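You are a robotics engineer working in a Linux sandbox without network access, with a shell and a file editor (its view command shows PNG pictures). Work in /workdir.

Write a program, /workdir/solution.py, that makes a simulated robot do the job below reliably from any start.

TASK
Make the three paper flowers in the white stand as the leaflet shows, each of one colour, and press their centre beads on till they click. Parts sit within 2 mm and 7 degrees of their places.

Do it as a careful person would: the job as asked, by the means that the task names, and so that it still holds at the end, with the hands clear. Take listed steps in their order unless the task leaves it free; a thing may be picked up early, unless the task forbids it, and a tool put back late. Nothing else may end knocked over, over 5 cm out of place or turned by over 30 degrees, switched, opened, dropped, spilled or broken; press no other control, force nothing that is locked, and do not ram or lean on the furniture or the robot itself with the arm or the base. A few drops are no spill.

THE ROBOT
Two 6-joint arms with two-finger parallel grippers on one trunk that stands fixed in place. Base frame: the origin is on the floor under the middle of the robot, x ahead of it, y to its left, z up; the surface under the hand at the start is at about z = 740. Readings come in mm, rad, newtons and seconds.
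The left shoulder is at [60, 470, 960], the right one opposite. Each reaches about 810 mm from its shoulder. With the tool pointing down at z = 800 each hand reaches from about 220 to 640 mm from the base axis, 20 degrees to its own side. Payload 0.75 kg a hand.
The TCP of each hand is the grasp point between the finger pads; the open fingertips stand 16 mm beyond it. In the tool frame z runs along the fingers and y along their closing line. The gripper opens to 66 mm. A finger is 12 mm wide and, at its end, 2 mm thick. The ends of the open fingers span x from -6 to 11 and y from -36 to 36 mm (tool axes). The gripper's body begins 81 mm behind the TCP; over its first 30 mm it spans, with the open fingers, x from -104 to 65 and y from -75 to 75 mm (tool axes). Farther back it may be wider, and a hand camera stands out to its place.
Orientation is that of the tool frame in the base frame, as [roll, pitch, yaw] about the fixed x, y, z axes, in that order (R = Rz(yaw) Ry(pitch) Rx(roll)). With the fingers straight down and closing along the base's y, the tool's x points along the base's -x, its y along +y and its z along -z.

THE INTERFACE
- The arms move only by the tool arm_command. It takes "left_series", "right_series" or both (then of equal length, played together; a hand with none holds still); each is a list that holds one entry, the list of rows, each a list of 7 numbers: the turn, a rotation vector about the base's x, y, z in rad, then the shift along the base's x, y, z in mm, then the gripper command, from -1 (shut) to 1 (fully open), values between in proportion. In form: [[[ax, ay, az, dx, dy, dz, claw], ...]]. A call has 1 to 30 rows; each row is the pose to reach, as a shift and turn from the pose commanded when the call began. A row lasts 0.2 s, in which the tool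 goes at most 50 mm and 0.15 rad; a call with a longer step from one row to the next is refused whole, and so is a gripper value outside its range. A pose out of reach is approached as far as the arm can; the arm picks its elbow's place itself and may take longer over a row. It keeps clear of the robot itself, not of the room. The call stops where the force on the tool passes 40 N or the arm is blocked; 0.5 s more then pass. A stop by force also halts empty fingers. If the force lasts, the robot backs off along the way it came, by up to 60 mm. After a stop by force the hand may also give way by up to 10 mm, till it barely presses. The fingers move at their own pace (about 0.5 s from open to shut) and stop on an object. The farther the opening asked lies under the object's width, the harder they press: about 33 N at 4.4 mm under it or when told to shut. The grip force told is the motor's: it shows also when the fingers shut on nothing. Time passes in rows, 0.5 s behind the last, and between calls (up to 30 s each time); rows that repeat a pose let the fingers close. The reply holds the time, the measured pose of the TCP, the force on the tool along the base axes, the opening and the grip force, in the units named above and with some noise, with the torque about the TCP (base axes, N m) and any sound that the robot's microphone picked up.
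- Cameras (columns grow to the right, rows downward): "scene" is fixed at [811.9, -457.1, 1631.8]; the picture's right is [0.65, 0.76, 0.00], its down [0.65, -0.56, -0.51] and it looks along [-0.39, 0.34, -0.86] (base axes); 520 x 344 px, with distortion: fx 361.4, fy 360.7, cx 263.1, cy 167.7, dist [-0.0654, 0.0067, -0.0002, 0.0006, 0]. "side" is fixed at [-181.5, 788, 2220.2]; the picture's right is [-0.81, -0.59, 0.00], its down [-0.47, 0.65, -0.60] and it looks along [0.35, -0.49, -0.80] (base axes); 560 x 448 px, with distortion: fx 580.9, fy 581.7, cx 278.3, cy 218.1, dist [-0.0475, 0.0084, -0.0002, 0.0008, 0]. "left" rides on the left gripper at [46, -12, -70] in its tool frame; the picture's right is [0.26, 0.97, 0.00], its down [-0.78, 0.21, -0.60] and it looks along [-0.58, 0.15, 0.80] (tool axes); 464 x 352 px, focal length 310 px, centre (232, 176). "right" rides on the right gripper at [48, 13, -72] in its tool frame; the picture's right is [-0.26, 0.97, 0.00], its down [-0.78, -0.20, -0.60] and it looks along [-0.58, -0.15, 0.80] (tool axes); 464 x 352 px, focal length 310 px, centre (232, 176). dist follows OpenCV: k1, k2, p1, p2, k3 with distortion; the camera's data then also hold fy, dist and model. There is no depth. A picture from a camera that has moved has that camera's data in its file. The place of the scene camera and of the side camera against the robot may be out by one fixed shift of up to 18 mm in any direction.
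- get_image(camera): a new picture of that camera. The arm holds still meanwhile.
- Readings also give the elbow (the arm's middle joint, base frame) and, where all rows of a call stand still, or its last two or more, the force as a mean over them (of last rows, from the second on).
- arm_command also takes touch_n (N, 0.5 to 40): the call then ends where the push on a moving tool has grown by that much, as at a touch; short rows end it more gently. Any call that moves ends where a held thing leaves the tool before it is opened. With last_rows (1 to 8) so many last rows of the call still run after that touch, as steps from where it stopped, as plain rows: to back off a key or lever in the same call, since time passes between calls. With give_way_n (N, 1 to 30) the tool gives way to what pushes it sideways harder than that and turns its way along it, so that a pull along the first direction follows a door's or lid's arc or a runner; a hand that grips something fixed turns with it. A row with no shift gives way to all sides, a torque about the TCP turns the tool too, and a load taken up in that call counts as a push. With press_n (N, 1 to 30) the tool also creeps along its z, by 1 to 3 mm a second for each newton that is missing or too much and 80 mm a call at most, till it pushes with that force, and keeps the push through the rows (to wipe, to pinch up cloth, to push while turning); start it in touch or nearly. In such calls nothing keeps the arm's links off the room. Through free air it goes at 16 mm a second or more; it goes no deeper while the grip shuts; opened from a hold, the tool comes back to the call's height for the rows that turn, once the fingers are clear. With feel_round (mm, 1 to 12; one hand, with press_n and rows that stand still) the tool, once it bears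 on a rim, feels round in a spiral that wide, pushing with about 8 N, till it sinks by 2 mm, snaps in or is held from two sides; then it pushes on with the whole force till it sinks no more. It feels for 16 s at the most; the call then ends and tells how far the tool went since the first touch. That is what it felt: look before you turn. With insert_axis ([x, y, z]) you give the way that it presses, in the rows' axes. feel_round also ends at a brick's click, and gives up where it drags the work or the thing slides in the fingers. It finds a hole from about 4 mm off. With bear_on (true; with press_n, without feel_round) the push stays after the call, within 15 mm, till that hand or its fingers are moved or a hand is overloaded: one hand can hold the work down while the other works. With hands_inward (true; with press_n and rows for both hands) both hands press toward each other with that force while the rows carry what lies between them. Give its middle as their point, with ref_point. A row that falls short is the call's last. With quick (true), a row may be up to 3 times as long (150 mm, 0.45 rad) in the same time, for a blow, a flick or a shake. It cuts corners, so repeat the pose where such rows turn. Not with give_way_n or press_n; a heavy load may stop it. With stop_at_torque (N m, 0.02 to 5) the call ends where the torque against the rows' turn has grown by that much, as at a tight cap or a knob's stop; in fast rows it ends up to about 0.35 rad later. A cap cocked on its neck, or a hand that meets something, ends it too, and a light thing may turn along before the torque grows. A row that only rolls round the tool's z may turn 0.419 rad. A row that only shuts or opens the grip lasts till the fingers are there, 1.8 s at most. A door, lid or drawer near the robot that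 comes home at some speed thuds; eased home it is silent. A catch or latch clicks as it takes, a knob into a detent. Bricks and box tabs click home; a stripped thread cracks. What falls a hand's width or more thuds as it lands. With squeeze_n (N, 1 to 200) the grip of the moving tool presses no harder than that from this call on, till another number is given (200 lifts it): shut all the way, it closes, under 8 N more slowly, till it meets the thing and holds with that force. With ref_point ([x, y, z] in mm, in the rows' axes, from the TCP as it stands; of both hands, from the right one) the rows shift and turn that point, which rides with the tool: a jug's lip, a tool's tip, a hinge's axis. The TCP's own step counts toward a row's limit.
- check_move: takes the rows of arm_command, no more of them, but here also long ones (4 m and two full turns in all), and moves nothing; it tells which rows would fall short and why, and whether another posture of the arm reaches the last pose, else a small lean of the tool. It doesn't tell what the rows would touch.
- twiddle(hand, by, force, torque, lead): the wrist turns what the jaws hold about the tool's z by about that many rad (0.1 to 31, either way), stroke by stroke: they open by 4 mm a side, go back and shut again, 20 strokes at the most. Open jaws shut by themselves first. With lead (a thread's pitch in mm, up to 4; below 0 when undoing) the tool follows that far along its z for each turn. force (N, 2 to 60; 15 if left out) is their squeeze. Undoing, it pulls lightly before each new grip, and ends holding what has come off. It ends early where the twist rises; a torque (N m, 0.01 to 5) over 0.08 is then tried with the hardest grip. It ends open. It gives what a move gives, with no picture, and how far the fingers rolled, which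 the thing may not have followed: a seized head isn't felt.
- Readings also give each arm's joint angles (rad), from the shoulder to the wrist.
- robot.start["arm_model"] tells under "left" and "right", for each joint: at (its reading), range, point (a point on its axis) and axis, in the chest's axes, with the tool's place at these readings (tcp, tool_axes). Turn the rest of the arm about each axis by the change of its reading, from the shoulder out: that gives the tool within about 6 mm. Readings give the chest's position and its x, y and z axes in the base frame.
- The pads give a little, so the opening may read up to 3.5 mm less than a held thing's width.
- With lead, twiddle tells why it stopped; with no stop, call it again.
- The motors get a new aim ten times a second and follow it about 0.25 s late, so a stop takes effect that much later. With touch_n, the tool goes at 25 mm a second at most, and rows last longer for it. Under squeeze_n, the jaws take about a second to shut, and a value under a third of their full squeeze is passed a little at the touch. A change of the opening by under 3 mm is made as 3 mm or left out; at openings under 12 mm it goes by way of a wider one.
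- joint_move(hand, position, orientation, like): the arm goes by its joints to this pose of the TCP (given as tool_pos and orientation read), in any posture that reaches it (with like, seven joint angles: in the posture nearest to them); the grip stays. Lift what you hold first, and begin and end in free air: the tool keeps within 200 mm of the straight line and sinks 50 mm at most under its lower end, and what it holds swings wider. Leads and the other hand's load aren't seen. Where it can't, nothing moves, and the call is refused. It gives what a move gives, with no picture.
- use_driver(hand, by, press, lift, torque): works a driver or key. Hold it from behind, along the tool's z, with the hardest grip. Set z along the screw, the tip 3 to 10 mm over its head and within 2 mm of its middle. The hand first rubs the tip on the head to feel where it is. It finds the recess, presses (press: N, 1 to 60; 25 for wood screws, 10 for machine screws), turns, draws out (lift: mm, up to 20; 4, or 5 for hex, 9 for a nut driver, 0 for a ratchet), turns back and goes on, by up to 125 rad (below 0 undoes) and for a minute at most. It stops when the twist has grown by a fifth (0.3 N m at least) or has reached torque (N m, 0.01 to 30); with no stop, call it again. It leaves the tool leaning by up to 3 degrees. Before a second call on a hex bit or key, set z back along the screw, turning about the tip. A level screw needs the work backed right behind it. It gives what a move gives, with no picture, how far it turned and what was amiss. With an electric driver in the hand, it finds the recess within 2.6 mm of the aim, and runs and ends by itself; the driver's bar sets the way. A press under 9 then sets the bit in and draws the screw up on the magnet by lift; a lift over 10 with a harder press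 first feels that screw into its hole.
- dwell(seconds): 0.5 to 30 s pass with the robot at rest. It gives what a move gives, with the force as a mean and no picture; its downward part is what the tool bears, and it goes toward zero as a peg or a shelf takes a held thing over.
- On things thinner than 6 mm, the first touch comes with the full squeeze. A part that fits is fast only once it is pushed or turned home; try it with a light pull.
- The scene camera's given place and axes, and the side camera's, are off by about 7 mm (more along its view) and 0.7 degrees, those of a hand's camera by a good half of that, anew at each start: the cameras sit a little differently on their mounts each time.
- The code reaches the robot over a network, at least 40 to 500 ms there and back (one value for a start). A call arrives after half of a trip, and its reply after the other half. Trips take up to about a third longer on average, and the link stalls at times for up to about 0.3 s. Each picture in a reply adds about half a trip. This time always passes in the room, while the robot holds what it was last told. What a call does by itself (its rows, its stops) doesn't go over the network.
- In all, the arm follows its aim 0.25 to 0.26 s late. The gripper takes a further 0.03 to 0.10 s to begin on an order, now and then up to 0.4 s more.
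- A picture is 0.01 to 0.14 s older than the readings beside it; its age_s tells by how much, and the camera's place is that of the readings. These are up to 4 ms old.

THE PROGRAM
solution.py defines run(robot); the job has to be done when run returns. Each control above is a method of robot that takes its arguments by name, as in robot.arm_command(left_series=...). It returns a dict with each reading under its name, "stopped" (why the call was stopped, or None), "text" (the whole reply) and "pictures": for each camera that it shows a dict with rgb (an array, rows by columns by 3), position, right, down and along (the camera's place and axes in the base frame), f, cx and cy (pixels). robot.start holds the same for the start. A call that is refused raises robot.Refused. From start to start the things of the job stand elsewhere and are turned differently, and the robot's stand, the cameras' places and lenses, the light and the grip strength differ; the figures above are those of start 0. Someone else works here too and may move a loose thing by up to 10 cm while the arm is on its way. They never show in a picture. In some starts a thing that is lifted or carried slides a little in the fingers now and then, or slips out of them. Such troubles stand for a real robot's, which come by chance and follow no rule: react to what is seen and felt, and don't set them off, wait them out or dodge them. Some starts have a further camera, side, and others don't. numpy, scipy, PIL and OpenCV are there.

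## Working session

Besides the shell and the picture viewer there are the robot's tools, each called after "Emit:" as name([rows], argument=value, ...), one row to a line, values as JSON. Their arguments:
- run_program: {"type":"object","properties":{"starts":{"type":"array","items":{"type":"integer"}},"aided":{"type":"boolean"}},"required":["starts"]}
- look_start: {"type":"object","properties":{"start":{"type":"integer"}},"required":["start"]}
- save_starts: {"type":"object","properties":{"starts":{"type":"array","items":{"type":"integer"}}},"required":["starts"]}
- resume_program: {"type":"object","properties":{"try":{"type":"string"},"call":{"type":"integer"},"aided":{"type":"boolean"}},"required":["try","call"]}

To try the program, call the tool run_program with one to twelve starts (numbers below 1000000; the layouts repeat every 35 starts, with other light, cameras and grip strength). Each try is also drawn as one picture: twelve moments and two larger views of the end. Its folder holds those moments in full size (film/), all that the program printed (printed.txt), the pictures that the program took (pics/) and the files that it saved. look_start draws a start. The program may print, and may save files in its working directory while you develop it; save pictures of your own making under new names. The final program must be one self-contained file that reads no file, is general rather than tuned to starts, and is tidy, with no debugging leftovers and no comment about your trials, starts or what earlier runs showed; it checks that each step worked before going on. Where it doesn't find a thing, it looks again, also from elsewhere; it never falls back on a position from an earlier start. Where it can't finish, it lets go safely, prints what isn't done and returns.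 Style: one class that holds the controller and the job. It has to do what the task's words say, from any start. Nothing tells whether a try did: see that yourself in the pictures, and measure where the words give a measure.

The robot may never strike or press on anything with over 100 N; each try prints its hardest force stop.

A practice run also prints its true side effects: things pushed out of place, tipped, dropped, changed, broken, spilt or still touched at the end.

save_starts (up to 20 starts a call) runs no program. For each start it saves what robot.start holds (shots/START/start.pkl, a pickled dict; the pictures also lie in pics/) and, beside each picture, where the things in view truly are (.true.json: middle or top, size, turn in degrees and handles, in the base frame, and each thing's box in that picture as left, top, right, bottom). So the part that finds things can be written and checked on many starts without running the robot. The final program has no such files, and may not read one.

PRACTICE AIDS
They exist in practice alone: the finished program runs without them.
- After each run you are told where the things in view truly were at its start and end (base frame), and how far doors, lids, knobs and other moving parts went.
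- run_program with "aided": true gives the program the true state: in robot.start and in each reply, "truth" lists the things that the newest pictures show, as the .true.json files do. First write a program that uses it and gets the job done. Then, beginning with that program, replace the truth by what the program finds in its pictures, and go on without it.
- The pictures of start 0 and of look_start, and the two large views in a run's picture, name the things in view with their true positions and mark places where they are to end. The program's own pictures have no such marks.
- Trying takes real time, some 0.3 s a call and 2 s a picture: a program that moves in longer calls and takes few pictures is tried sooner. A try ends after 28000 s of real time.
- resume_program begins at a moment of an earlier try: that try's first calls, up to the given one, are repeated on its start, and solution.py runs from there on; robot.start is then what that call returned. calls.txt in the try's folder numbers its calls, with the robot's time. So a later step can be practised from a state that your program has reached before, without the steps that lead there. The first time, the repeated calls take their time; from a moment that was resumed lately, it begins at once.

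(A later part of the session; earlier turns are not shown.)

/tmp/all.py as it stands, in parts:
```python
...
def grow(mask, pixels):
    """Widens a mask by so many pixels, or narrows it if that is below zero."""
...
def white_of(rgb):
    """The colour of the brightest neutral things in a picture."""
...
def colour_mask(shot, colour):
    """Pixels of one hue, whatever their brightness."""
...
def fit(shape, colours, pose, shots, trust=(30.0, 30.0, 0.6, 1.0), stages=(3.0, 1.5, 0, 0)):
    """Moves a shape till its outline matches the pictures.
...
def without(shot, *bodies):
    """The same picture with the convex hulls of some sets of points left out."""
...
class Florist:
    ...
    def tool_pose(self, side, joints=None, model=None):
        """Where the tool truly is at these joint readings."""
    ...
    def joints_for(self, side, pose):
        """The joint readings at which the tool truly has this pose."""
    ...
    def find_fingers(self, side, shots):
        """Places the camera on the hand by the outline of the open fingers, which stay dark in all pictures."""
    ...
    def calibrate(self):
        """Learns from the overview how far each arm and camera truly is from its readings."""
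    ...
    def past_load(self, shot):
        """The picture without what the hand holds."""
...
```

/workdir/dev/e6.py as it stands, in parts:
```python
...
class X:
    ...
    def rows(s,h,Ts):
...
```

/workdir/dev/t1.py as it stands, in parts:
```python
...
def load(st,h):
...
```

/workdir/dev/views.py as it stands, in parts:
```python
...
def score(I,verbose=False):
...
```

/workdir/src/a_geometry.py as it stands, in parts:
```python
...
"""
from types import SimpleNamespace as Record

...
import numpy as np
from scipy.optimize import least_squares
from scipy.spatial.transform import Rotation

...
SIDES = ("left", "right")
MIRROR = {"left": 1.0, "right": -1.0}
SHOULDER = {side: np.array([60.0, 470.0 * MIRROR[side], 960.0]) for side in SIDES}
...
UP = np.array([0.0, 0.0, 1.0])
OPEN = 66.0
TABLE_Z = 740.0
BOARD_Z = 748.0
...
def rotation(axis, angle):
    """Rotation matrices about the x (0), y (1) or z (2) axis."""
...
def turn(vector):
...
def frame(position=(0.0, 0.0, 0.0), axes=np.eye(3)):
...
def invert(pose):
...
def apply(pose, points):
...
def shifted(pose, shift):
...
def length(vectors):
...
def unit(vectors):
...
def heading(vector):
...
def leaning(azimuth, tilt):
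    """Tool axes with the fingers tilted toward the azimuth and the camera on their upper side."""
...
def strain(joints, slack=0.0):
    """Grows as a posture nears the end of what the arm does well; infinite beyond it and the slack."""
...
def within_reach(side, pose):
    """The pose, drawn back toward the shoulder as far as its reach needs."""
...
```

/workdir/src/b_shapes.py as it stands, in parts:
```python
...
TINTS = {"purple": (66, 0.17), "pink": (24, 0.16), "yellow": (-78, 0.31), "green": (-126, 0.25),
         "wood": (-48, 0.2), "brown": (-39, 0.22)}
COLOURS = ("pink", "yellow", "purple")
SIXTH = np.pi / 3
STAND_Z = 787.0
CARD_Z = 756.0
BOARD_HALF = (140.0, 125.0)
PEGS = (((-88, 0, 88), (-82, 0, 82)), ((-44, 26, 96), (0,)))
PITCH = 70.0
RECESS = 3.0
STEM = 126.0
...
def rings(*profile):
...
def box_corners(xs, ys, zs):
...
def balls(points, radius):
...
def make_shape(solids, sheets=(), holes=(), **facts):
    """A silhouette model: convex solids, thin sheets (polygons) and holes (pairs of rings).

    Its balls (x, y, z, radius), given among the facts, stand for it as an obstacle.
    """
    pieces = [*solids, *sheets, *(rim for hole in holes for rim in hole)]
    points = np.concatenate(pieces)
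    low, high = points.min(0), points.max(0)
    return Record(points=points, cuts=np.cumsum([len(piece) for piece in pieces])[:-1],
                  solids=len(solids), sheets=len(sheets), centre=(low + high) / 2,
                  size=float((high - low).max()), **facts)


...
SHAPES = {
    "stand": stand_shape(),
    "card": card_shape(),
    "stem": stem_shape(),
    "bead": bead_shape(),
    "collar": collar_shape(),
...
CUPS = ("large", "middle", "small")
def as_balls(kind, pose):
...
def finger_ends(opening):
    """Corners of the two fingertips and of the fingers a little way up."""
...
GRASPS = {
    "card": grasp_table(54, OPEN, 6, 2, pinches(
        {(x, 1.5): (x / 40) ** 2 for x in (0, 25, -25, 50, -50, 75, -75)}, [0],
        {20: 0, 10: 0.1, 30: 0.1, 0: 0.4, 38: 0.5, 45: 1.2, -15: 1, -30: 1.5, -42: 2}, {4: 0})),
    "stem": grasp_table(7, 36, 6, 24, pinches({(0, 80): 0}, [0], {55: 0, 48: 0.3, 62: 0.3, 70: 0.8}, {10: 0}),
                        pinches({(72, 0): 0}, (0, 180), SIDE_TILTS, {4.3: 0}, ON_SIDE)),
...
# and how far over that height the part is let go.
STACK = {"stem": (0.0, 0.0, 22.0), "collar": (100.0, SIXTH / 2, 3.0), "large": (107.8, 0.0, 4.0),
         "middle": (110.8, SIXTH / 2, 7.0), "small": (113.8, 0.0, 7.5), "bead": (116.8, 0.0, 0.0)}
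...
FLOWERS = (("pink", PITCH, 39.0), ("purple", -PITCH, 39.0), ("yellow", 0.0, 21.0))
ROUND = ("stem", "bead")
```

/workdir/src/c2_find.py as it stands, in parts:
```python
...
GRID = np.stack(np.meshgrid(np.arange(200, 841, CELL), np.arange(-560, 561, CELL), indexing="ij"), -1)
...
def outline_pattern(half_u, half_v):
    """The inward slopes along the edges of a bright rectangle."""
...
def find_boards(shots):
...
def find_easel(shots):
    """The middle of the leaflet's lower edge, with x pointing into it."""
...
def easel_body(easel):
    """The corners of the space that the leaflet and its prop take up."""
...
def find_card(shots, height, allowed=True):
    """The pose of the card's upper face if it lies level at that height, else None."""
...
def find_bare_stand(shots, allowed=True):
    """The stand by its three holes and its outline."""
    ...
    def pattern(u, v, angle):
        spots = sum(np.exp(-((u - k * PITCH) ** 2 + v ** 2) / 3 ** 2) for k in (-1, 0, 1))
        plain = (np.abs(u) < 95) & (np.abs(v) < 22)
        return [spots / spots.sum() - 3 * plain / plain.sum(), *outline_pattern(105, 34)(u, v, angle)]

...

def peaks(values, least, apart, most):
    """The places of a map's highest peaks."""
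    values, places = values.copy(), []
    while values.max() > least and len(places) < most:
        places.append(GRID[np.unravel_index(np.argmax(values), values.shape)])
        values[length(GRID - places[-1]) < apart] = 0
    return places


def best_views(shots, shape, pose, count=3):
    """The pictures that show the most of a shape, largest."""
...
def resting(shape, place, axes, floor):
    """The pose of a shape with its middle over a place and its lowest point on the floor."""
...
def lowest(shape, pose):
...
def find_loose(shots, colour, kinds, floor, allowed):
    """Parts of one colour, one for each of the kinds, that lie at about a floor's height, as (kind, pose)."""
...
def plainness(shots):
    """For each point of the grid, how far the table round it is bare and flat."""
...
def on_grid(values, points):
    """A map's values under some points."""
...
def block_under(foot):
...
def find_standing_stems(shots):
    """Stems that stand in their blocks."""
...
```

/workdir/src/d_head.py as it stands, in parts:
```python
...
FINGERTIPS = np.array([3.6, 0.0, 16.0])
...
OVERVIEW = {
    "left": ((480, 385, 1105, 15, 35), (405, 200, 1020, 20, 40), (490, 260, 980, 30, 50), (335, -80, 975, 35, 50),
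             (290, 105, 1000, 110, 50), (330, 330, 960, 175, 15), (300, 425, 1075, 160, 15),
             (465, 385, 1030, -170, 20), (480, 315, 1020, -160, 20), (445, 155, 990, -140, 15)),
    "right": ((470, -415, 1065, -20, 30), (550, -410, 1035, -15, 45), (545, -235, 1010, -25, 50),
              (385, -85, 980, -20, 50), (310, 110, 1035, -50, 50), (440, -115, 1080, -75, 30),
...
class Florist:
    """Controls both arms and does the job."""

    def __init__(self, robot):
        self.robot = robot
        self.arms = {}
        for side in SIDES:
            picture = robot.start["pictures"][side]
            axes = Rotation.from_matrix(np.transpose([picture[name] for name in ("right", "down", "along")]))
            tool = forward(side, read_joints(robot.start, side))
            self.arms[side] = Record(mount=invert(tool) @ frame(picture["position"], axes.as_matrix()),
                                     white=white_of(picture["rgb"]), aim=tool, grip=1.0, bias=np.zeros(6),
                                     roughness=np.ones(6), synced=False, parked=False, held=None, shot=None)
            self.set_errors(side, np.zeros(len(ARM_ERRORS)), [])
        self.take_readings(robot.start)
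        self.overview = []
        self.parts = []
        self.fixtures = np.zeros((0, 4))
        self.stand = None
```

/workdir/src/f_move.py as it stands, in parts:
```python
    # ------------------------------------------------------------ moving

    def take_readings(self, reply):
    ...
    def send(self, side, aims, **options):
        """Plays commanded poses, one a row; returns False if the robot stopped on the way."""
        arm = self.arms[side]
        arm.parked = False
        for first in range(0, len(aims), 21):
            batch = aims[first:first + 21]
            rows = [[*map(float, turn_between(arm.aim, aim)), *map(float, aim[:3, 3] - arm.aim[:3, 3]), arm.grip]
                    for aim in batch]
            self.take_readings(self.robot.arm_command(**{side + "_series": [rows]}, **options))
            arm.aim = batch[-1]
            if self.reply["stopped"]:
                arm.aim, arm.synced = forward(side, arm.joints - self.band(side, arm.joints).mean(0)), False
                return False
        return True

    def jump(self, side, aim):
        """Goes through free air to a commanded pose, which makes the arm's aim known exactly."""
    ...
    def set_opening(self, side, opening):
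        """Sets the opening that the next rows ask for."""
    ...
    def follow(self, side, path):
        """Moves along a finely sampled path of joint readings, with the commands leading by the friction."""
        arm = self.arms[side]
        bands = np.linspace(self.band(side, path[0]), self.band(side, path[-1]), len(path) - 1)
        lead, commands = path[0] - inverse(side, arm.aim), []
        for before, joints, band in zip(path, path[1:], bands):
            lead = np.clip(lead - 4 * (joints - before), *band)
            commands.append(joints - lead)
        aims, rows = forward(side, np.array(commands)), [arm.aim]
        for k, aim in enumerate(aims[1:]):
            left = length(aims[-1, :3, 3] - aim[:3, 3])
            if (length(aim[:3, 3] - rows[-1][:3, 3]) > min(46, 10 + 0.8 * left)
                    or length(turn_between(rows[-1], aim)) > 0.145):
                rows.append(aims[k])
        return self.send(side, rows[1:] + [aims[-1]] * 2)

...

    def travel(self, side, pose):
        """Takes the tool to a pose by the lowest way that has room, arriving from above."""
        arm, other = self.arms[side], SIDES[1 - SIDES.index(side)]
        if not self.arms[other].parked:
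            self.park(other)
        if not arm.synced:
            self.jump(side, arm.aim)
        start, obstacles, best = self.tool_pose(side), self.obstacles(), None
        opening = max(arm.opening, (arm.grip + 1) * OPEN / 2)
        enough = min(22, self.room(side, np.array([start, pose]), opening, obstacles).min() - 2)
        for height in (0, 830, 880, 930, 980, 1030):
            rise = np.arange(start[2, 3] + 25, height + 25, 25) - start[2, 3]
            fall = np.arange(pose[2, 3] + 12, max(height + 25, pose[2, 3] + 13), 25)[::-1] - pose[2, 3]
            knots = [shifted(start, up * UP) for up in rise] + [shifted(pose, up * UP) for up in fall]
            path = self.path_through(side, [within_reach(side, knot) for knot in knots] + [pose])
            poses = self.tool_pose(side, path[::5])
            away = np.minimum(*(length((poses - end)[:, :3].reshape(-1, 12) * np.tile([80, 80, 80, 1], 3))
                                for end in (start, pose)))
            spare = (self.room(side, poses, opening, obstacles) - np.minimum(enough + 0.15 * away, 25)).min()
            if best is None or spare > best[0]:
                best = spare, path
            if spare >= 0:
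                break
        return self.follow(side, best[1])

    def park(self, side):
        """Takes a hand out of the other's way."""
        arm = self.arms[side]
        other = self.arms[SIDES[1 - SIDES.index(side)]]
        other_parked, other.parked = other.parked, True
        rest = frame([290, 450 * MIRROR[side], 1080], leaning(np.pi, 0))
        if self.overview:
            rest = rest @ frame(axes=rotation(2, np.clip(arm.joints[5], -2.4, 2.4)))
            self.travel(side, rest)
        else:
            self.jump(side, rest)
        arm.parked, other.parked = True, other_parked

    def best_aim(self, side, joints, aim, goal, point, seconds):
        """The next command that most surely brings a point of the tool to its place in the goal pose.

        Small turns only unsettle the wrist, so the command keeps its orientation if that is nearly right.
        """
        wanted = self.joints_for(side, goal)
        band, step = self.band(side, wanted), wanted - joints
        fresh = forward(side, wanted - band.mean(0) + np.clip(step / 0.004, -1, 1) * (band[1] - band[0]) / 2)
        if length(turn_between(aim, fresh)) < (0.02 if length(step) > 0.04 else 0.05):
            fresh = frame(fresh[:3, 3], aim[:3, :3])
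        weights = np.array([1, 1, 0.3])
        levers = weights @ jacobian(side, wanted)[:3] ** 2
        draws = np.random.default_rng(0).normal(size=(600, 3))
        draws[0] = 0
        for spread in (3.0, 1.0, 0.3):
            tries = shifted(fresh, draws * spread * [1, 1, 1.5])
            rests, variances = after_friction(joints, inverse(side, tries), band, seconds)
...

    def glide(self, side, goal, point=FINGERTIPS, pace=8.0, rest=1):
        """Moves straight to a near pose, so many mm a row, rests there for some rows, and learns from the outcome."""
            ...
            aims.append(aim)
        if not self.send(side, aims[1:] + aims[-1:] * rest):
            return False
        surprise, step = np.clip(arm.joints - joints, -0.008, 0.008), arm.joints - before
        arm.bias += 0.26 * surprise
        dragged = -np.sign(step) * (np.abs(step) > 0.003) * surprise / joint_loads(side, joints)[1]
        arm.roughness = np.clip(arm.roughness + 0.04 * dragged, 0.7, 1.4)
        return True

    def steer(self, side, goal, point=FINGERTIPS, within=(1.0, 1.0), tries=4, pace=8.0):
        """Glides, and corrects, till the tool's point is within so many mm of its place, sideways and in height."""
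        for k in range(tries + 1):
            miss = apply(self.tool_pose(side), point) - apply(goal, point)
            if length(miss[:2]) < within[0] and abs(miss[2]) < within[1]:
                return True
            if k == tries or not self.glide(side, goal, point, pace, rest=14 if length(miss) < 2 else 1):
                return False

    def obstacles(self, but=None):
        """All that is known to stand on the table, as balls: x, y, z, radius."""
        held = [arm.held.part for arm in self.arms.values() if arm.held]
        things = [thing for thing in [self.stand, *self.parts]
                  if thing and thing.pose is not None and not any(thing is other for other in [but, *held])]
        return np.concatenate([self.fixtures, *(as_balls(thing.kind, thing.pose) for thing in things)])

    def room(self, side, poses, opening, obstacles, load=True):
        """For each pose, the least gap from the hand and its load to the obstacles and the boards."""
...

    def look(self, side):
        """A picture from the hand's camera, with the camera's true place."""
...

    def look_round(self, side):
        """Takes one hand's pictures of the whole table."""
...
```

```bash
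cd /workdir && ls shots | tr '\n' ' '; python3 - <<'EOF'
import json,glob
for st in (0,26,5):
    f=sorted(glob.glob(f'/workdir/shots/{st}/pics/*scene*.true.json'))[0]
    d=json.load(open(f))
    d=d if isinstance(d,list) else d.get('things',d)
    for t in (d if st==0 else d[:3]): print(st,{k:v for k,v in t.items() if k!='box'} if isinstance(t,dict) else t)
EOF
ls view | head -40; ls runs/019_start0 runs/019_start0/film
```

```text
0 1 10 11 12 13 14 15 16 17 18 19 2 20 21 22 23 24 25 26 27 28 29 3 30 31 32 33 34 4 5 6 7 8 9 0 {'name': 'white flower stand', 'centre': [457.0, -30.0, 763.0], 'size': [210.0, 68.0, 47.0], 'yaw': -87.0, 'tilt': 0, 'foot_top_z': [740.0, 787.0]}
0 {'name': 'moss card', 'centre': [382.0, -300.0, 757.0], 'size': [196.0, 54.0, 3.0], 'yaw': -90.0, 'tilt': 0, 'foot_top_z': [756.0, 759.0]}
0 {'name': 'flower stem', 'centre': [585.0, -385.0, 811.0], 'size': [14.0, 14.0, 126.0], 'yaw': -90.0, 'tilt': 0, 'foot_top_z': [748.0, 874.0]}
0 {'name': 'leaf collar', 'centre': [693.0, -280.0, 744.0], 'size': [54.0, 47.0, 8.0], 'yaw': -164.0, 'tilt': 0, 'foot_top_z': [740.0, 748.0]}
0 {'name': 'large petal cup', 'centre': [471.0, 254.0, 754.0], 'size': [56.0, 52.0, 13.0], 'yaw': 89.0, 'tilt': 0, 'foot_top_z': [748.0, 761.0]}
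0 {'name': 'middle petal cup', 'centre': [413.0, 342.0, 754.0], 'size': [43.0, 40.0, 13.0], 'yaw': -77.0, 'tilt': 0, 'foot_top_z': [748.0, 761.0]}
0 {'name': 'small petal cup', 'centre': [631.0, 329.0, 754.0], 'size': [31.0, 29.0, 12.0], 'yaw': 91.0, 'tilt': 0, 'foot_top_z': [748.0, 760.0]}
0 {'name': 'flower stem', 'centre': [515.0, -385.0, 811.0], 'size': [14.0, 14.0, 126.0], 'yaw': -90.0, 'tilt': 0, 'foot_top_z': [748.0, 874.0]}
0 {'name': 'leaf collar', 'centre': [515.0, -300.0, 752.0], 'size': [54.0, 47.0, 8.0], 'yaw': -90.0, 'tilt': 0, 'foot_top_z': [748.0, 756.0]}
0 {'name': 'large petal cup', 'centre': [610.0, 73.0, 746.0], 'size': [56.0, 52.0, 13.0], 'yaw': 174.0, 'tilt': 0, 'foot_top_z': [740.0, 753.0]}
0 {'name': 'middle petal cup', 'centre': [458.0, 143.0, 754.0], 'size': [43.0, 40.0, 13.0], 'yaw': -44.0, 'tilt': 0, 'foot_top_z': [748.0, 761.0]}
0 {'name': 'small petal cup', 'centre': [408.0, 260.0, 754.0], 'size': [31.0, 29.0, 12.0], 'yaw': -49.0, 'tilt': 0, 'foot_top_z': [748.0, 760.0]}
0 {'name': 'flower stem', 'centre': [445.0, -385.0, 811.0], 'size': [14.0, 14.0, 126.0], 'yaw': -90.0, 'tilt': 0, 'foot_top_z': [748.0, 874.0]}
0 {'name': 'leaf collar', 'centre': [502.0, -227.0, 752.0], 'size': [54.0, 47.0, 8.0], 'yaw': 176.0, 'tilt': 0, 'foot_top_z': [748.0, 756.0]}
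0 {'name': 'large petal cup', 'centre': [377.0, 130.0, 751.0], 'size': [56.0, 52.0, 13.0], 'yaw': 54.0, 'tilt': 27, 'foot_top_z': [729.0, 774.0]}
0 {'name': 'middle petal cup', 'centre': [584.0, 249.0, 754.0], 'size': [43.0, 40.0, 13.0], 'yaw': -55.0, 'tilt': 0, 'foot_top_z': [748.0, 761.0]}
26 {'name': 'white flower stand', 'centre': [422.0, 105.0, 763.0], 'size': [210.0, 68.0, 47.0], 'yaw': -177.0, 'tilt': 0, 'foot_top_z': [740.0, 787.0]}
26 {'name': 'moss card', 'centre': [374.0, -203.0, 757.0], 'size': [196.0, 54.0, 3.0], 'yaw': -89.0, 'tilt': 0, 'foot_top_z': [756.0, 759.0]}
26 {'name': 'flower stem', 'centre': [578.0, -286.0, 811.0], 'size': [14.0, 14.0, 126.0], 'yaw': -89.0, 'tilt': 0, 'foot_top_z': [748.0, 874.0]}
5 {'name': 'white flower stand', 'centre': [483.0, -32.0, 763.0], 'size': [210.0, 68.0, 47.0], 'yaw': -5.0, 'tilt': 0, 'foot_top_z': [740.0, 787.0]}
5 {'name': 'moss card', 'centre': [332.0, -300.0, 757.0], 'size': [196.0, 54.0, 3.0], 'yaw': -90.0, 'tilt': 0, 'foot_top_z': [756.0, 759.0]}
5 {'name': 'flower stem', 'centre': [535.0, -385.0, 811.0], 'size': [14.0, 14.0, 126.0], 'yaw': -90.0, 'tilt': 0, 'foot_top_z': [748.0, 874.0]}
a.png
a0.png
a13.png
b.png
left.png
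m1.png
m2.png
m3.png
right.png
s1.png
s23.png
s33.png
s8.png
s9.png
scene.png
side.png
runs/019_start0:
calls.txt
film
film.png
log.pkl
pics
printed.txt
shots.pkl
solution.py
state.pkl

runs/019_start0/film:
00_222s.png
01_234s.png
02_249s.png
03_263s.png
04_278s.png
05_293s.png
06_309s.png
07_328s.png
08_346s.png
09_366s.png
10_385s.png
11_394s.png
```

```bash
cd /workdir && python3 - <<'EOF'
import json,glob
o=[]
for st in range(35):
    d=json.load(open(sorted(glob.glob(f'/workdir/shots/{st}/pics/*scene*.true.json'))[0]))
    d=d if isinstance(d,list) else d['things']
    t=d[0]; o.append('%d:(%d,%d,%d)'%(st,*t['centre'][:2],t['yaw']))
print(' '.join(o))
EOF
python3 - <<'EOF'
p='/workdir/src/d_head.py'; s=open(p).read()
a=s.index('        self.take_readings(robot.start)')
s=s[:a]+'''        self.take_readings(robot.start)
        self.overview = []
        self.rounds = 0
        self.troubled = False
        self.boards, self.easel, self.plain = [], None, None
        self.fixtures = np.zeros((0, 4))
        self.stand = Record(kind="stand", pose=None, sure=False)
        self.flowers = [Record(colour=colour, x=x, depth=depth, lean=np.zeros(3), parts={}) for colour, x, depth in FLOWERS]
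        stock = [("card", "green"), *[("stem", "green")] * 3, *[("collar", "green")] * 3,
                 *((kind, colour) for colour in COLOURS for kind in CUPS), *[("bead", "brown")] * 3]
        self.parts = [Record(kind=kind, colour=colour, pose=None, last=None, sure=False, placed=False) for kind, colour in stock]
'''
s=s.replace('''    """Controls both arms and does the job."""''','''    """Controls both arms and does the job. A step that goes wrong raises RuntimeError and is tried again."""''')
open(p,'w').write(s)

p='/workdir/src/f_move.py'; s=open(p).read()
s=s.replace('''    # ------------------------------------------------------------ moving''','''
    # ------------------------------------------------------------ moving''')
s=s.replace('''"""Plays commanded poses, one a row; returns False if the robot stopped on the way."""''','''"""Plays commanded poses, one a row."""''')
s=s.replace('''                return False
        return True

    def jump''','''                raise RuntimeError(f"the {side} arm stopped ({self.reply['stopped']})")

    def jump''')
s=s.replace('''        return self.send(side, rows[1:] + [aims[-1]] * 2)''','''        self.send(side, rows[1:] + [aims[-1]] * 2)''')
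s=s.replace('''    def travel(self, side, pose):
        """Takes the tool to a pose by the lowest way that has room, arriving from above."""
        arm, other = self.arms[side], SIDES[1 - SIDES.index(side)]
        if not self.arms[other].parked:
            self.park(other)
''','''    def travel(self, side, pose, alone=True):
        """Takes the tool to a pose by the lowest way that has room, arriving from above."""
        arm, other = self.arms[side], SIDES[1 - SIDES.index(side)]
        if alone and not self.arms[other].parked:
            self.park(other)
''')
s=s.replace("        return self.follow(side, best[1])","        print('travel', side, height, round(float(best[0]), 1), len(best[1])) if height or best[0] < 0 else None  # DEBUG\n        self.follow(side, best[1])")
a=s.index('    def park('); b=s.index('    def best_aim(')
s=s[:a]+'''    def park(self, side):
        """Takes a hand out of the other's way."""
        arm = self.arms[side]
        rest = frame([290, 450 * MIRROR[side], 1080], leaning(np.pi, 0))
        if self.overview:
            self.travel(side, rest @ frame(axes=rotation(2, np.clip(arm.joints[5], -2.4, 2.4))), alone=False)
        else:
            self.jump(side, rest)
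        arm.parked = True

'''+s[b:]
s=s.replace('''        if not self.send(side, aims[1:] + aims[-1:] * rest):
            return False
''','''        self.send(side, aims[1:] + aims[-1:] * rest)
''').replace('''0.7, 1.4)
        return True
''','''0.7, 1.4)
''')
a=s.index('    def steer('); b=s.index('    def obstacles(')
s=s[:a]+'''    def steer(self, side, goal, point=FINGERTIPS, within=(1.0, 1.0), tries=4, pace=8.0):
        """Glides, and corrects, till the tool's point is within so many mm of its place, sideways and in height.

        Returns the miss that is left.
        """
        for k in range(tries + 1):
            miss = apply(self.tool_pose(side), point) - apply(goal, point)
            if k == tries or (length(miss[:2]) < within[0] and abs(miss[2]) < within[1]):
                return miss
            self.glide(side, goal, point, pace, rest=14 if length(miss) < 2 else 1)

    def rise(self, side, height, pace=7.0):
        self.glide(side, within_reach(side, shifted(self.tool_pose(side), height * UP)), pace=pace)

'''+s[b:]
a=s.index('    def obstacles('); b=s.index('    def room(')
s=s[:a]+'''    def resting_parts(self, but=None):
        """The parts, save one, that have a known place and aren't in a hand."""
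        skipped = [but, *(arm.held.part for arm in self.arms.values() if arm.held)]
        return [part for part in self.parts if part.pose is not None and not any(part is other for other in skipped)]

    def obstacles(self, but=None):
        """All that is known to stand on the table, as balls: x, y, z, radius."""
        things = [thing for thing in [self.stand, *self.resting_parts(but)] if thing.pose is not None]
        return np.concatenate([self.fixtures, *(as_balls(thing.kind, thing.pose) for thing in things)])

'''+s[b:]
a=s.index('    def look_round(')
s=s[:a]+'''    def look_round(self, side, offset):
        """Takes one hand's pictures of the whole table, from its usual places shifted by an offset."""
        shots = []
        self.set_opening(side, OPEN)
        for *place, azimuth, tilt in OVERVIEW[side]:
            azimuth = np.radians(azimuth) + heading(place - SHOULDER[side])
            self.travel(side, within_reach(side, frame(place + offset, leaning(azimuth, np.radians(tilt)))))
            shots.append(self.look(side))
        return shots

    def new_offset(self):
        """A shift that makes each round of pictures differ from those before it."""
        self.rounds += 1
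        return apply(frame(axes=rotation(2, 2.4 * self.rounds)), [22.0, 0.0, 0.0]) * (self.rounds > 1)
'''
open(p,'w').write(s)
EOF
cat > src/g_stock.py <<'EOF'

    # ------------------------------------------------------------ knowing the table

    def survey(self):
        """Looks at the whole table with both hands, learns the arms' errors and finds the things."""
        for side, arm in self.arms.items():
            if not arm.parked:
                self.park(side)
        offset, sighted = self.new_offset(), True
        for side, arm in self.arms.items():
            shots = self.look_round(side, offset)
            white = np.median([white_of(shot.image) for shot in shots], 0)
            arm.white = arm.white * white
            for shot in shots:
                shot.image /= white
            self.overview += shots
            sighted &= self.find_fingers(side, [shot for shot in self.overview if shot.side == side])
        if not (sighted and self.calibrate()):
            raise RuntimeError("the pictures don't yet tell where the cameras are")
        self.find_furniture()
        self.stand.pose = find_bare_stand([without(shot, easel_body(self.easel)) for shot in self.overview])
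        if self.stand.pose is None:
            raise RuntimeError("the stand isn't seen")
        self.stand.sure = True
        if self.stand.pose[1, 0] < 0:
            self.stand.pose = self.stand.pose @ frame(axes=rotation(2, np.pi))
        self.spot_parts(self.parts, self.overview)
        return True

    def find_furniture(self):
        """Finds the two boards with their pegs, the leaflet, and where the table is bare."""
        self.boards, self.easel, self.plain = find_boards(self.overview), find_easel(self.overview), plainness(self.overview)
        pegs = [apply(board, box_corners(*rows, [BOARD_Z + 2.5])) for board, rows in zip(self.boards, PEGS)]
        leaflet = [[8 + 130 * rise, y, TABLE_Z + 260 * rise] for rise in np.linspace(0, 1, 15) for y in np.linspace(-200, 200, 21)]
        prop = box_corners((50, 90, 130, 170), (-195, 195), (TABLE_Z + 10, TABLE_Z + 40))
        self.fixtures = np.r_[balls(apply(self.easel, np.r_[leaflet, prop]), 15), balls(np.concatenate(pegs), 3)]

    def floor_under(self, points, margin=2.0):
        """The height of the stand's top, a board or else the table under points."""
        def over(pose, half):
            return (np.abs(apply(invert(pose), points)[..., :2]) < np.add(half, margin)).all(-1)

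        on_board = np.any([over(board, BOARD_HALF) for board in self.boards], 0)
        return np.where(over(self.stand.pose, STAND_HALF), STAND_Z, np.where(on_board, BOARD_Z, TABLE_Z))

    def settled(self, kind, pose):
        """A loose part's fitted pose, set upright or on its side on the floor if it is nearly so."""
        shape, middle = SHAPES[kind], apply(pose, SHAPES[kind].centre)
        if pose[2, 2] > (0.75 if kind in ROUND else 0.985):
            axes = rotation(2, heading(pose[:, 0]))
        elif kind in ROUND and abs(pose[2, 2]) < 0.75 - 0.6 * (kind == "stem"):
            axes = side_axes(kind, heading(pose[:, 2]))
        else:
            return pose
        rest = resting(shape, middle, axes, self.floor_under(middle))
        return rest if abs(apply(rest, shape.centre)[2] - middle[2]) < 4.5 else frame(middle - axes @ shape.centre, axes)

    def lookalikes(self, part):
        return [other for other in self.resting_parts(but=part) if other.colour == part.colour]

    def alone(self, shot, part, *bodies):
        """The picture without the known things that could be taken for a part."""
        others = [as_balls(other.kind, other.pose) for other in self.lookalikes(part)]
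        corners = box_corners(*[(-1, 1)] * 3)
        return without(shot, *bodies, *((body[:, None, :3] + (body[:, None, 3:] + 2) * corners).reshape(-1, 3) for body in others))

    def spot_parts(self, parts, shots):
        """Gives a place to those of some parts that the pictures show."""
        shots = [without(shot, easel_body(self.easel)) for shot in shots]
        for kinds in (["card"], ["stem"], ["collar"], CUPS, ["bead"]):
            for colour in TINTS:
                missing = [part for part in parts if part.kind in kinds and part.colour == colour]
                if missing:
                    views = [self.alone(shot, missing[0]) for shot in shots]
                    for kind, pose in self.sightings([part.kind for part in missing], colour, views):
                        part = next(part for part in missing if part.kind == kind and part.pose is None)
                        part.pose = pose

    def sightings(self, kinds, colour, shots):
        """Parts of one colour, at most one for each of the kinds, as (kind, pose)."""
        if kinds == ["card"]:
            faces = (find_card(shots, floor + 3) for floor in (CARD_Z, BOARD_Z - 4, STAND_Z))
            scores = [(fit(SHAPES["card"], [colour], shifted(face, -3 * UP), best_views(shots, SHAPES["card"], face),
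                           (4, 8, 0.05, 0.05), (4, 2, 1))) for face in faces if face is not None]
            return [("card", min(scores, key=lambda score: score[1])[0])] if scores else []
        found = []
        if "stem" in kinds:
            found = [("stem", pose) for pose in find_standing_stems(shots)[:len(kinds)]]
            for _, pose in found:
                self.fixtures = np.r_[self.fixtures, balls(pose[:3, 3] + box_corners((-6, 6), (-6, 6), (6, 16)), 7)]
                self.blocks.append(block_under(pose))
            shots = [without(shot, *(apply(pose, rings((9, 0), (9, STEM))) for _, pose in found)) for shot in shots]
        top = apply(self.stand.pose, SHAPES["stand"].points)
        over_stand = self.floor_under(np.dstack([GRID, GRID[..., :1]])) == STAND_Z
        for floor, allowed, hidden in ((BOARD_Z - 3, ~over_stand, [top, *self.blocks]), (STAND_Z, over_stand, [])):
            left = list((Counter(kinds) - Counter(kind for kind, _ in found)).elements())
            if left:
                loose = find_loose([without(shot, *hidden) for shot in shots], colour, left, floor, allowed)
                found += [(kind, self.settled(kind, pose)) for kind, pose in loose]
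        return found

    def viewpoints(self, side, target, distance):
        """Tool poses from which the camera looks down on a point, the best first."""
        tilts = np.radians(np.repeat([28, 20, 36, 44, 52, 60, 5], 24))
        axes = leaning(np.tile(np.arange(24) * np.pi / 12, 7), tilts)
        eye = self.arms[side].model.mount[:3, 3]
        poses = frame(target - axes @ (eye + distance * unit(FINGERTIPS + [4, 0, 0] - eye)), axes)
        costs = self.pose_costs(side, poses, OPEN, self.obstacles(), 10, least=12) + 3 * (tilts - np.radians(28)) ** 2
        costs += 0.1 * length(self.joints_for(side, poses) - self.arms[side].joints)
        return poses[np.argsort(costs)[:np.isfinite(costs).sum()]]

    def views_of(self, target, distance, count=2):
        """Pictures of a point from different directions, taken one by one, by the working hand if it gets there."""
        sides = sorted(SIDES, key=lambda side: length(target - SHOULDER[side]) + 120 * self.arms[side].parked)
        ways = np.zeros((0, 3))
        for side in sides:
            arm = self.arms[side]
            for pose in self.viewpoints(side, target, distance):
                way = unit(apply(pose, arm.model.mount[:3, 3]) - target)
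                if len(ways) < count and (length(ways - way) > 0.35).all():
                    if not arm.held:
                        self.set_opening(side, OPEN)
                    self.travel(side, pose)
                    ways = np.r_[ways, [way]]
                    yield self.past_load(self.look(side))

    def locate(self, part):
        """Finds a loose part: from close by where it was last, else from farther off, else on the whole table."""
        shape = SHAPES[part.kind]
        if part.pose is not None:
            part.last = apply(part.pose, shape.centre)
        part.pose, part.sure = None, False
        for distance in (140, 270)[shape.size > 60:] if part.last is not None else ():
            self.spot_parts([part], list(self.views_of(part.last, distance)))
            if part.pose is not None:
                part.sure = distance < 200 or part.kind != "bead"
                return
        offset = self.new_offset()
        shots = [shot for side in SIDES if not self.arms[side].held for shot in self.look_round(side, offset)]
        self.spot_parts([part], shots)
        if part.pose is None:
            part.last = None
            raise RuntimeError(f"a {part.colour} {NAMES[part.kind]} isn't seen")

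    def move_stand(self, pose):
        """Notes the stand's pose, turned like the one known before, for it and for all that it holds."""
        pose = pose @ frame(axes=rotation(2, np.pi * (pose[:3, 0] @ self.stand.pose[:3, 0] < 0)))
        for part in self.parts:
            if part.placed:
                part.pose = pose @ invert(self.stand.pose) @ part.pose
        self.stand.pose, self.stand.sure = pose, True

    def locate_stand(self):
        """Finds the stand again, near where it was."""
        middle = self.stand.pose[:3, 3]
        shots = [without(shot, easel_body(self.easel)) for x in (-PITCH, PITCH)
                 for shot in self.views_of(apply(self.stand.pose, [x, 0, 0]), 330)]
        near = length(GRID - middle[:2]) < 130
        pose = find_dressed_stand(shots, near) if self.parts[0].placed else find_bare_stand(shots, near)
        if pose is None:
            raise RuntimeError("the stand isn't seen")
        self.move_stand(pose)
        for flower in self.flowers:
            flower.lean = np.zeros(3)
EOF
cat > src/h_plan.py <<'EOF'

    # ------------------------------------------------------------ choosing grasps

    def pose_costs(self, side, poses, opening, obstacles, headroom, slack=0.0, least=0.0, keep=None):
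        """How poor tool poses are, for the arm and for the room round the hand; infinite for those that won't do.

        With keep, only so many along the last axis are considered: those that suit the arm best.
        """
        costs = sum(strain(self.joints_for(side, shifted(poses, up * UP)), slack) for up in (0, headroom))
        ends = apply(poses, finger_ends(opening))
        if keep:
            costs[costs > np.sort(costs, -1)[..., :keep].max(-1, keepdims=True)] = np.inf
        able = np.isfinite(costs)
        if able.any():
            gaps = np.minimum(*(self.room(side, shifted(poses[able], up * UP), opening, obstacles, load=False)
                                for up in (0, 20))) - least + 50 * slack
            clear = (ends[able][..., 2] - self.floor_under(ends[able])).min(-1) > 0.5 - 20 * slack
            costs[able] += np.where(clear & (gaps > 0), 2 * np.exp(-np.abs(gaps) / 4), np.inf)
        return costs

    def take_costs(self, part, pose, keep=None):
        """The costs of picking a part up from a pose, by hand, grasp and turn."""
        table, obstacles = GRASPS[part.kind], self.obstacles(but=part)
        usable = table.lying == (part.kind in ROUND and pose[2, 2] < 0.5)
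        tools = pose @ table.symmetry @ table.poses[usable, None]
        costs = np.full((len(SIDES), len(usable), len(table.symmetry)), np.inf)
        for k, side in enumerate(SIDES):
            costs[k, usable] = self.pose_costs(side, tools, table.gape, obstacles, 40, keep=keep)
        if table.lying[usable].any():
            costs[:, usable] += np.where(np.abs(tools[..., 2, 1]) < 0.1, 0, np.inf)
        return costs + table.costs[:, None]

    def give_costs(self, side, part, goal, grasps, leans=(0.0,), slack=0.0, keep=None):
        """Tool poses that bring a part to a goal, and their costs, by grasp and then by turn and lean.

        A part that will right itself may be let go leaning about the fingers' closing line.
        """
        shape, table, leans = SHAPES[part.kind], GRASPS[part.kind], np.array(leans)
        leant = grasps[:, None] @ frame(axes=rotation(1, leans))
        tools = (goal @ table.symmetry[:, None] @ leant[:, None]).reshape(len(grasps), -1, 4, 4)
        carried = tools @ invert(grasps)[:, None]
        shifts = apply(goal, shape.centre) - apply(carried, shape.centre)
        shifts[..., 2] = lowest(shape, goal) - (carried[..., 2, :] @ np.c_[shape.hull, np.ones(len(shape.hull))].T).min(-1)
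        tools = shifted(tools, shifts)
        costs = self.pose_costs(side, tools, min(table.width + 6, OPEN), self.obstacles(but=part), 35, slack, keep=keep)
        return tools, costs + np.tile((leans / 0.25) ** 2, len(table.symmetry))

    def goal_costs(self, part, goal, leans=(0.0,), keep=None):
        """The cost of bringing a part to a goal, by hand and grasp."""
        return np.array([self.give_costs(side, part, goal, GRASPS[part.kind].poses, leans, keep=keep)[1].min(1) for side in SIDES])

    def final_costs(self, part, flower):
        """The cost of putting a part in its place, by hand and grasp. A bead goes on only if it was taken upright."""
        costs = self.goal_costs(part, self.release_pose(part.kind, flower))
        return np.where(GRASPS[part.kind].lying & (part.kind == "bead"), np.inf, costs)

    def rests(self, part, lying):
        """Poses at which a part can be put down on the bare table, within reach of both hands or close to one."""
        shape = SHAPES[part.kind]
        cells = GRID[::6, ::6].reshape(-1, 2)
        obstacles = self.obstacles(but=part)
        gaps = np.minimum(on_grid(self.plain, cells), (length(cells[:, None] - obstacles[:, :2]) - obstacles[:, 3]).min(1))
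        cells, gaps = cells[gaps > shape.radius + 10], gaps[gaps > shape.radius + 10]
        reaches = np.array([length(cells - SHOULDER[side][:2]) for side in SIDES])
        cramped = 3 * np.maximum(shape.radius + 45 - gaps, 0)
        places = []
        for merit, count in ((reaches.max(0), 3 if lying else 8), *((np.abs(reach - 400), 2 if lying else 4) for reach in reaches)):
            costs = merit + cramped
            for _ in range(min(count, len(cells))):
                places.append(cells[np.argmin(costs)])
                costs = costs + 1000 * (length(cells - places[-1]) < 35)
        if lying:
            turns = [side_axes(part.kind, angle) for angle in np.arange(12) * np.pi / 6]
        else:
            turns = rotation(2, {"card": np.arange(8) * np.pi / 8, "stem": [], "bead": [0]}.get(part.kind, [0, SIXTH / 2]))
        poses = [resting(shape, place, axes, self.floor_under(np.r_[place, 0])) for place in places for axes in turns]
        bodies = [as_balls(part.kind, pose) for pose in poses]
        return [pose for pose, body in zip(poses, bodies) if (on_grid(self.plain, body) > body[:, 3] + 4).all()
                and (length(body[::3, None, :2] - obstacles[:, :2]) - obstacles[:, 3]).min() > 10]

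    def detours(self, part, flower, lying):
        """Rests for a part, what it costs to go on from each, and what it costs to go on by them from each grasp."""
        rests = self.rests(part, False) + (self.rests(part, True) if lying else [])
        if not rests:
            return Record(rests=[], onward=[], costs=np.full((len(SIDES), len(GRASPS[part.kind].poses)), np.inf))
        takes = np.array([self.take_costs(part, rest, keep=3).min(2) for rest in rests])
        gives = np.array([self.goal_costs(part, shifted(rest, DROP * UP), leans_at(part.kind, rest), keep=3) for rest in rests])
        costs = final = self.final_costs(part, flower)
        for _ in range(3):
            onward = (takes + np.minimum(final, costs)).min((1, 2)) + RELAY
            costs = (gives + onward[:, None, None]).min(0)
        return Record(rests=rests, onward=onward, costs=costs)

    def plan(self, part, flower):
        """The hand and grasp with which to take a part to its place, or first to a rest."""
        table, takes = GRASPS[part.kind], self.take_costs(part, part.pose)
        final = costs = self.final_costs(part, flower)
        detours = None
        for lying in (False, True)[:1 + (part.kind in ROUND and part.pose[2, 2] < 0.5)]:
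            if (takes.min(2) + costs).min() > RELAY * (1 + 2 * lying):
                detours = self.detours(part, flower, lying)
                costs = np.minimum(final, detours.costs)
        totals = takes + costs[..., None]
        if totals.min() == np.inf:
            part.sure = False
            raise RuntimeError(f"no grasp is found for a {part.colour} {NAMES[part.kind]}")
        hand, grasp, turned = np.unravel_index(np.argmin(totals), totals.shape)
        print('plan', part.kind, SIDES[hand], 'cost %.1f' % totals.min(), 'take %.1f' % takes[hand, grasp, turned], 'grasp', grasp, 'relay' if final[hand, grasp] > costs[hand, grasp] else 'direct')  # DEBUG
        return Record(side=SIDES[hand], grasp=table.symmetry[turned] @ table.poses[grasp],
                      detours=detours if final[hand, grasp] > costs[hand, grasp] else None)

    def choose(self, parts, flower):
        """Of some like parts, the one to use for a flower, minding the flowers that still need one."""
        if len(parts) == 1:
            return parts[0]
        flowers = [flower] + [other for other in self.flowers if other is not flower and parts[0].kind not in other.parts]
        takes = [self.take_costs(part, part.pose).min(2) for part in parts]
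        finals = [self.final_costs(parts[0], each) for each in flowers[:len(parts)]]
        costs = [[min((take + final).min(), 2 * RELAY + min(take.min(), 50)) for take in takes] for final in finals]
        return parts[linear_sum_assignment(costs)[1][0]]

    def seat(self, kind, flower):
        """Where a part belongs."""
        if kind == "card":
            return shifted(self.stand.pose, -RECESS * UP)
        height, spin, _ = STACK[kind]
        return self.stand.pose @ frame([flower.x, 0, height - flower.depth], rotation(2, spin))

    def release_pose(self, kind, flower):
        """Where a part is let go, to drop into its place."""
        if kind == "stem":
            return shifted(self.seat(kind, flower), (flower.depth - RECESS - ENTRY) * UP)
        return shifted(self.seat(kind, flower), (RECESS + 4.0 if kind == "card" else STACK[kind][2]) * UP)

    def pin_top(self, flower):
        return apply(self.seat("stem", flower), STEM * UP) + flower.lean
EOF
python3 - <<'EOF'
p='/workdir/src/b_shapes.py'; s=open(p).read()
s=s.replace('STACK = {"stem": (0.0, 0.0, 22.0)','STACK = {"stem": (0.0, 0.0, 0.0)')
s=s.replace('''ROUND = ("stem", "bead")
''','''ROUND = ("stem", "bead")
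NAMES = {"card": "card", "stem": "stem", "collar": "collar", "bead": "bead", **{kind: kind + " cup" for kind in CUPS}}
# How deep a stem is led into its hole, how far over the table a part is let go, and the cost of one more grasp.
ENTRY = 14.0
DROP = 1.5
RELAY = 5.0


def side_axes(kind, direction):
    """The axes of a stem or bead that lies on its side, with its top toward a direction."""
    return rotation(2, direction) @ rotation(1, np.pi / 2 - 0.035 * (kind == "stem"))


def leans_at(kind, rest):
    """The leans from which a part falls into a rest."""
    return np.radians([0, -12, 12, -23, 23] if rest[2, 2] > 0.5 and kind != "card" else [0])
''')
s=s.replace('BOARD_HALF = (140.0, 125.0)\n','BOARD_HALF = (140.0, 125.0)\nSTAND_HALF = (105.0, 34.0)\n')
s=s.replace("return Record(points=points, cuts=","return Record(points=points, hull=points[ConvexHull(points).vertices], cuts=").replace("[:-1],\n                  solids=len(solids), sheets=len(sheets), centre=(low + high) / 2,\n                  size=float((high - low).max()), **facts)","[:-1],\n                  solids=len(solids), sheets=len(sheets), centre=(low + high) / 2, size=float((high - low).max()), **facts)")
open(p,'w').write(s)
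p='/workdir/src/a_geometry.py'; s=open(p).read()
s=s.replace('from types import','from collections import Counter\nfrom types import').replace('import least_squares\n','import least_squares, linear_sum_assignment\nfrom scipy.spatial import ConvexHull\n')
open(p,'w').write(s)
p='/workdir/src/d_head.py'; s=open(p).read()
s=s.replace("self.boards, self.easel, self.plain = [], None, None","self.boards, self.blocks, self.easel, self.plain = [], [], None, None")
open(p,'w').write(s)
p='/workdir/src/c2_find.py'; s=open(p).read()
s=s.replace("outline_pattern(105, 34)","outline_pattern(*STAND_HALF)")
s=s.replace('''def peaks(''','''def find_dressed_stand(shots, allowed):
    """The stand by the card in it, of which the flowers may hide much."""
    def covered(shot):
        return np.any([colour_mask(shot, colour) for colour in COLOURS], 0)

    bare = [Record(**{**vars(shot), "clear": shot.clear & ~grow(covered(shot), 2), "masks": {}}) for shot in shots]
    return find_card(bare, STAND_Z, allowed)


def peaks(''')
open(p,'w').write(s)
EOF
```

```text
0:(457,-30,-87) 1:(431,81,-89) 2:(378,-76,171) 3:(483,3,164) 4:(470,41,156) 5:(483,-32,-5) 6:(433,22,-88) 7:(415,-24,-158) 8:(497,-19,70) 9:(428,-23,175) 10:(481,64,66) 11:(412,3,-172) 12:(436,-79,43) 13:(480,-75,-90) 14:(466,80,-24) 15:(492,-54,-157) 16:(414,78,81) 17:(470,76,52) 18:(496,79,47) 19:(365,-50,169) 20:(455,-89,-90) 21:(399,41,-91) 22:(500,-12,-148) 23:(480,40,5) 24:(497,7,-155) 25:(325,-61,-6) 26:(422,105,-177) 27:(464,-55,-146) 28:(449,63,-148) 29:(462,-20,-98) 30:(436,5,-152) 31:(411,-2,-160) 32:(475,-38,7) 33:(470,105,-39) 34:(479,101,10)
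```

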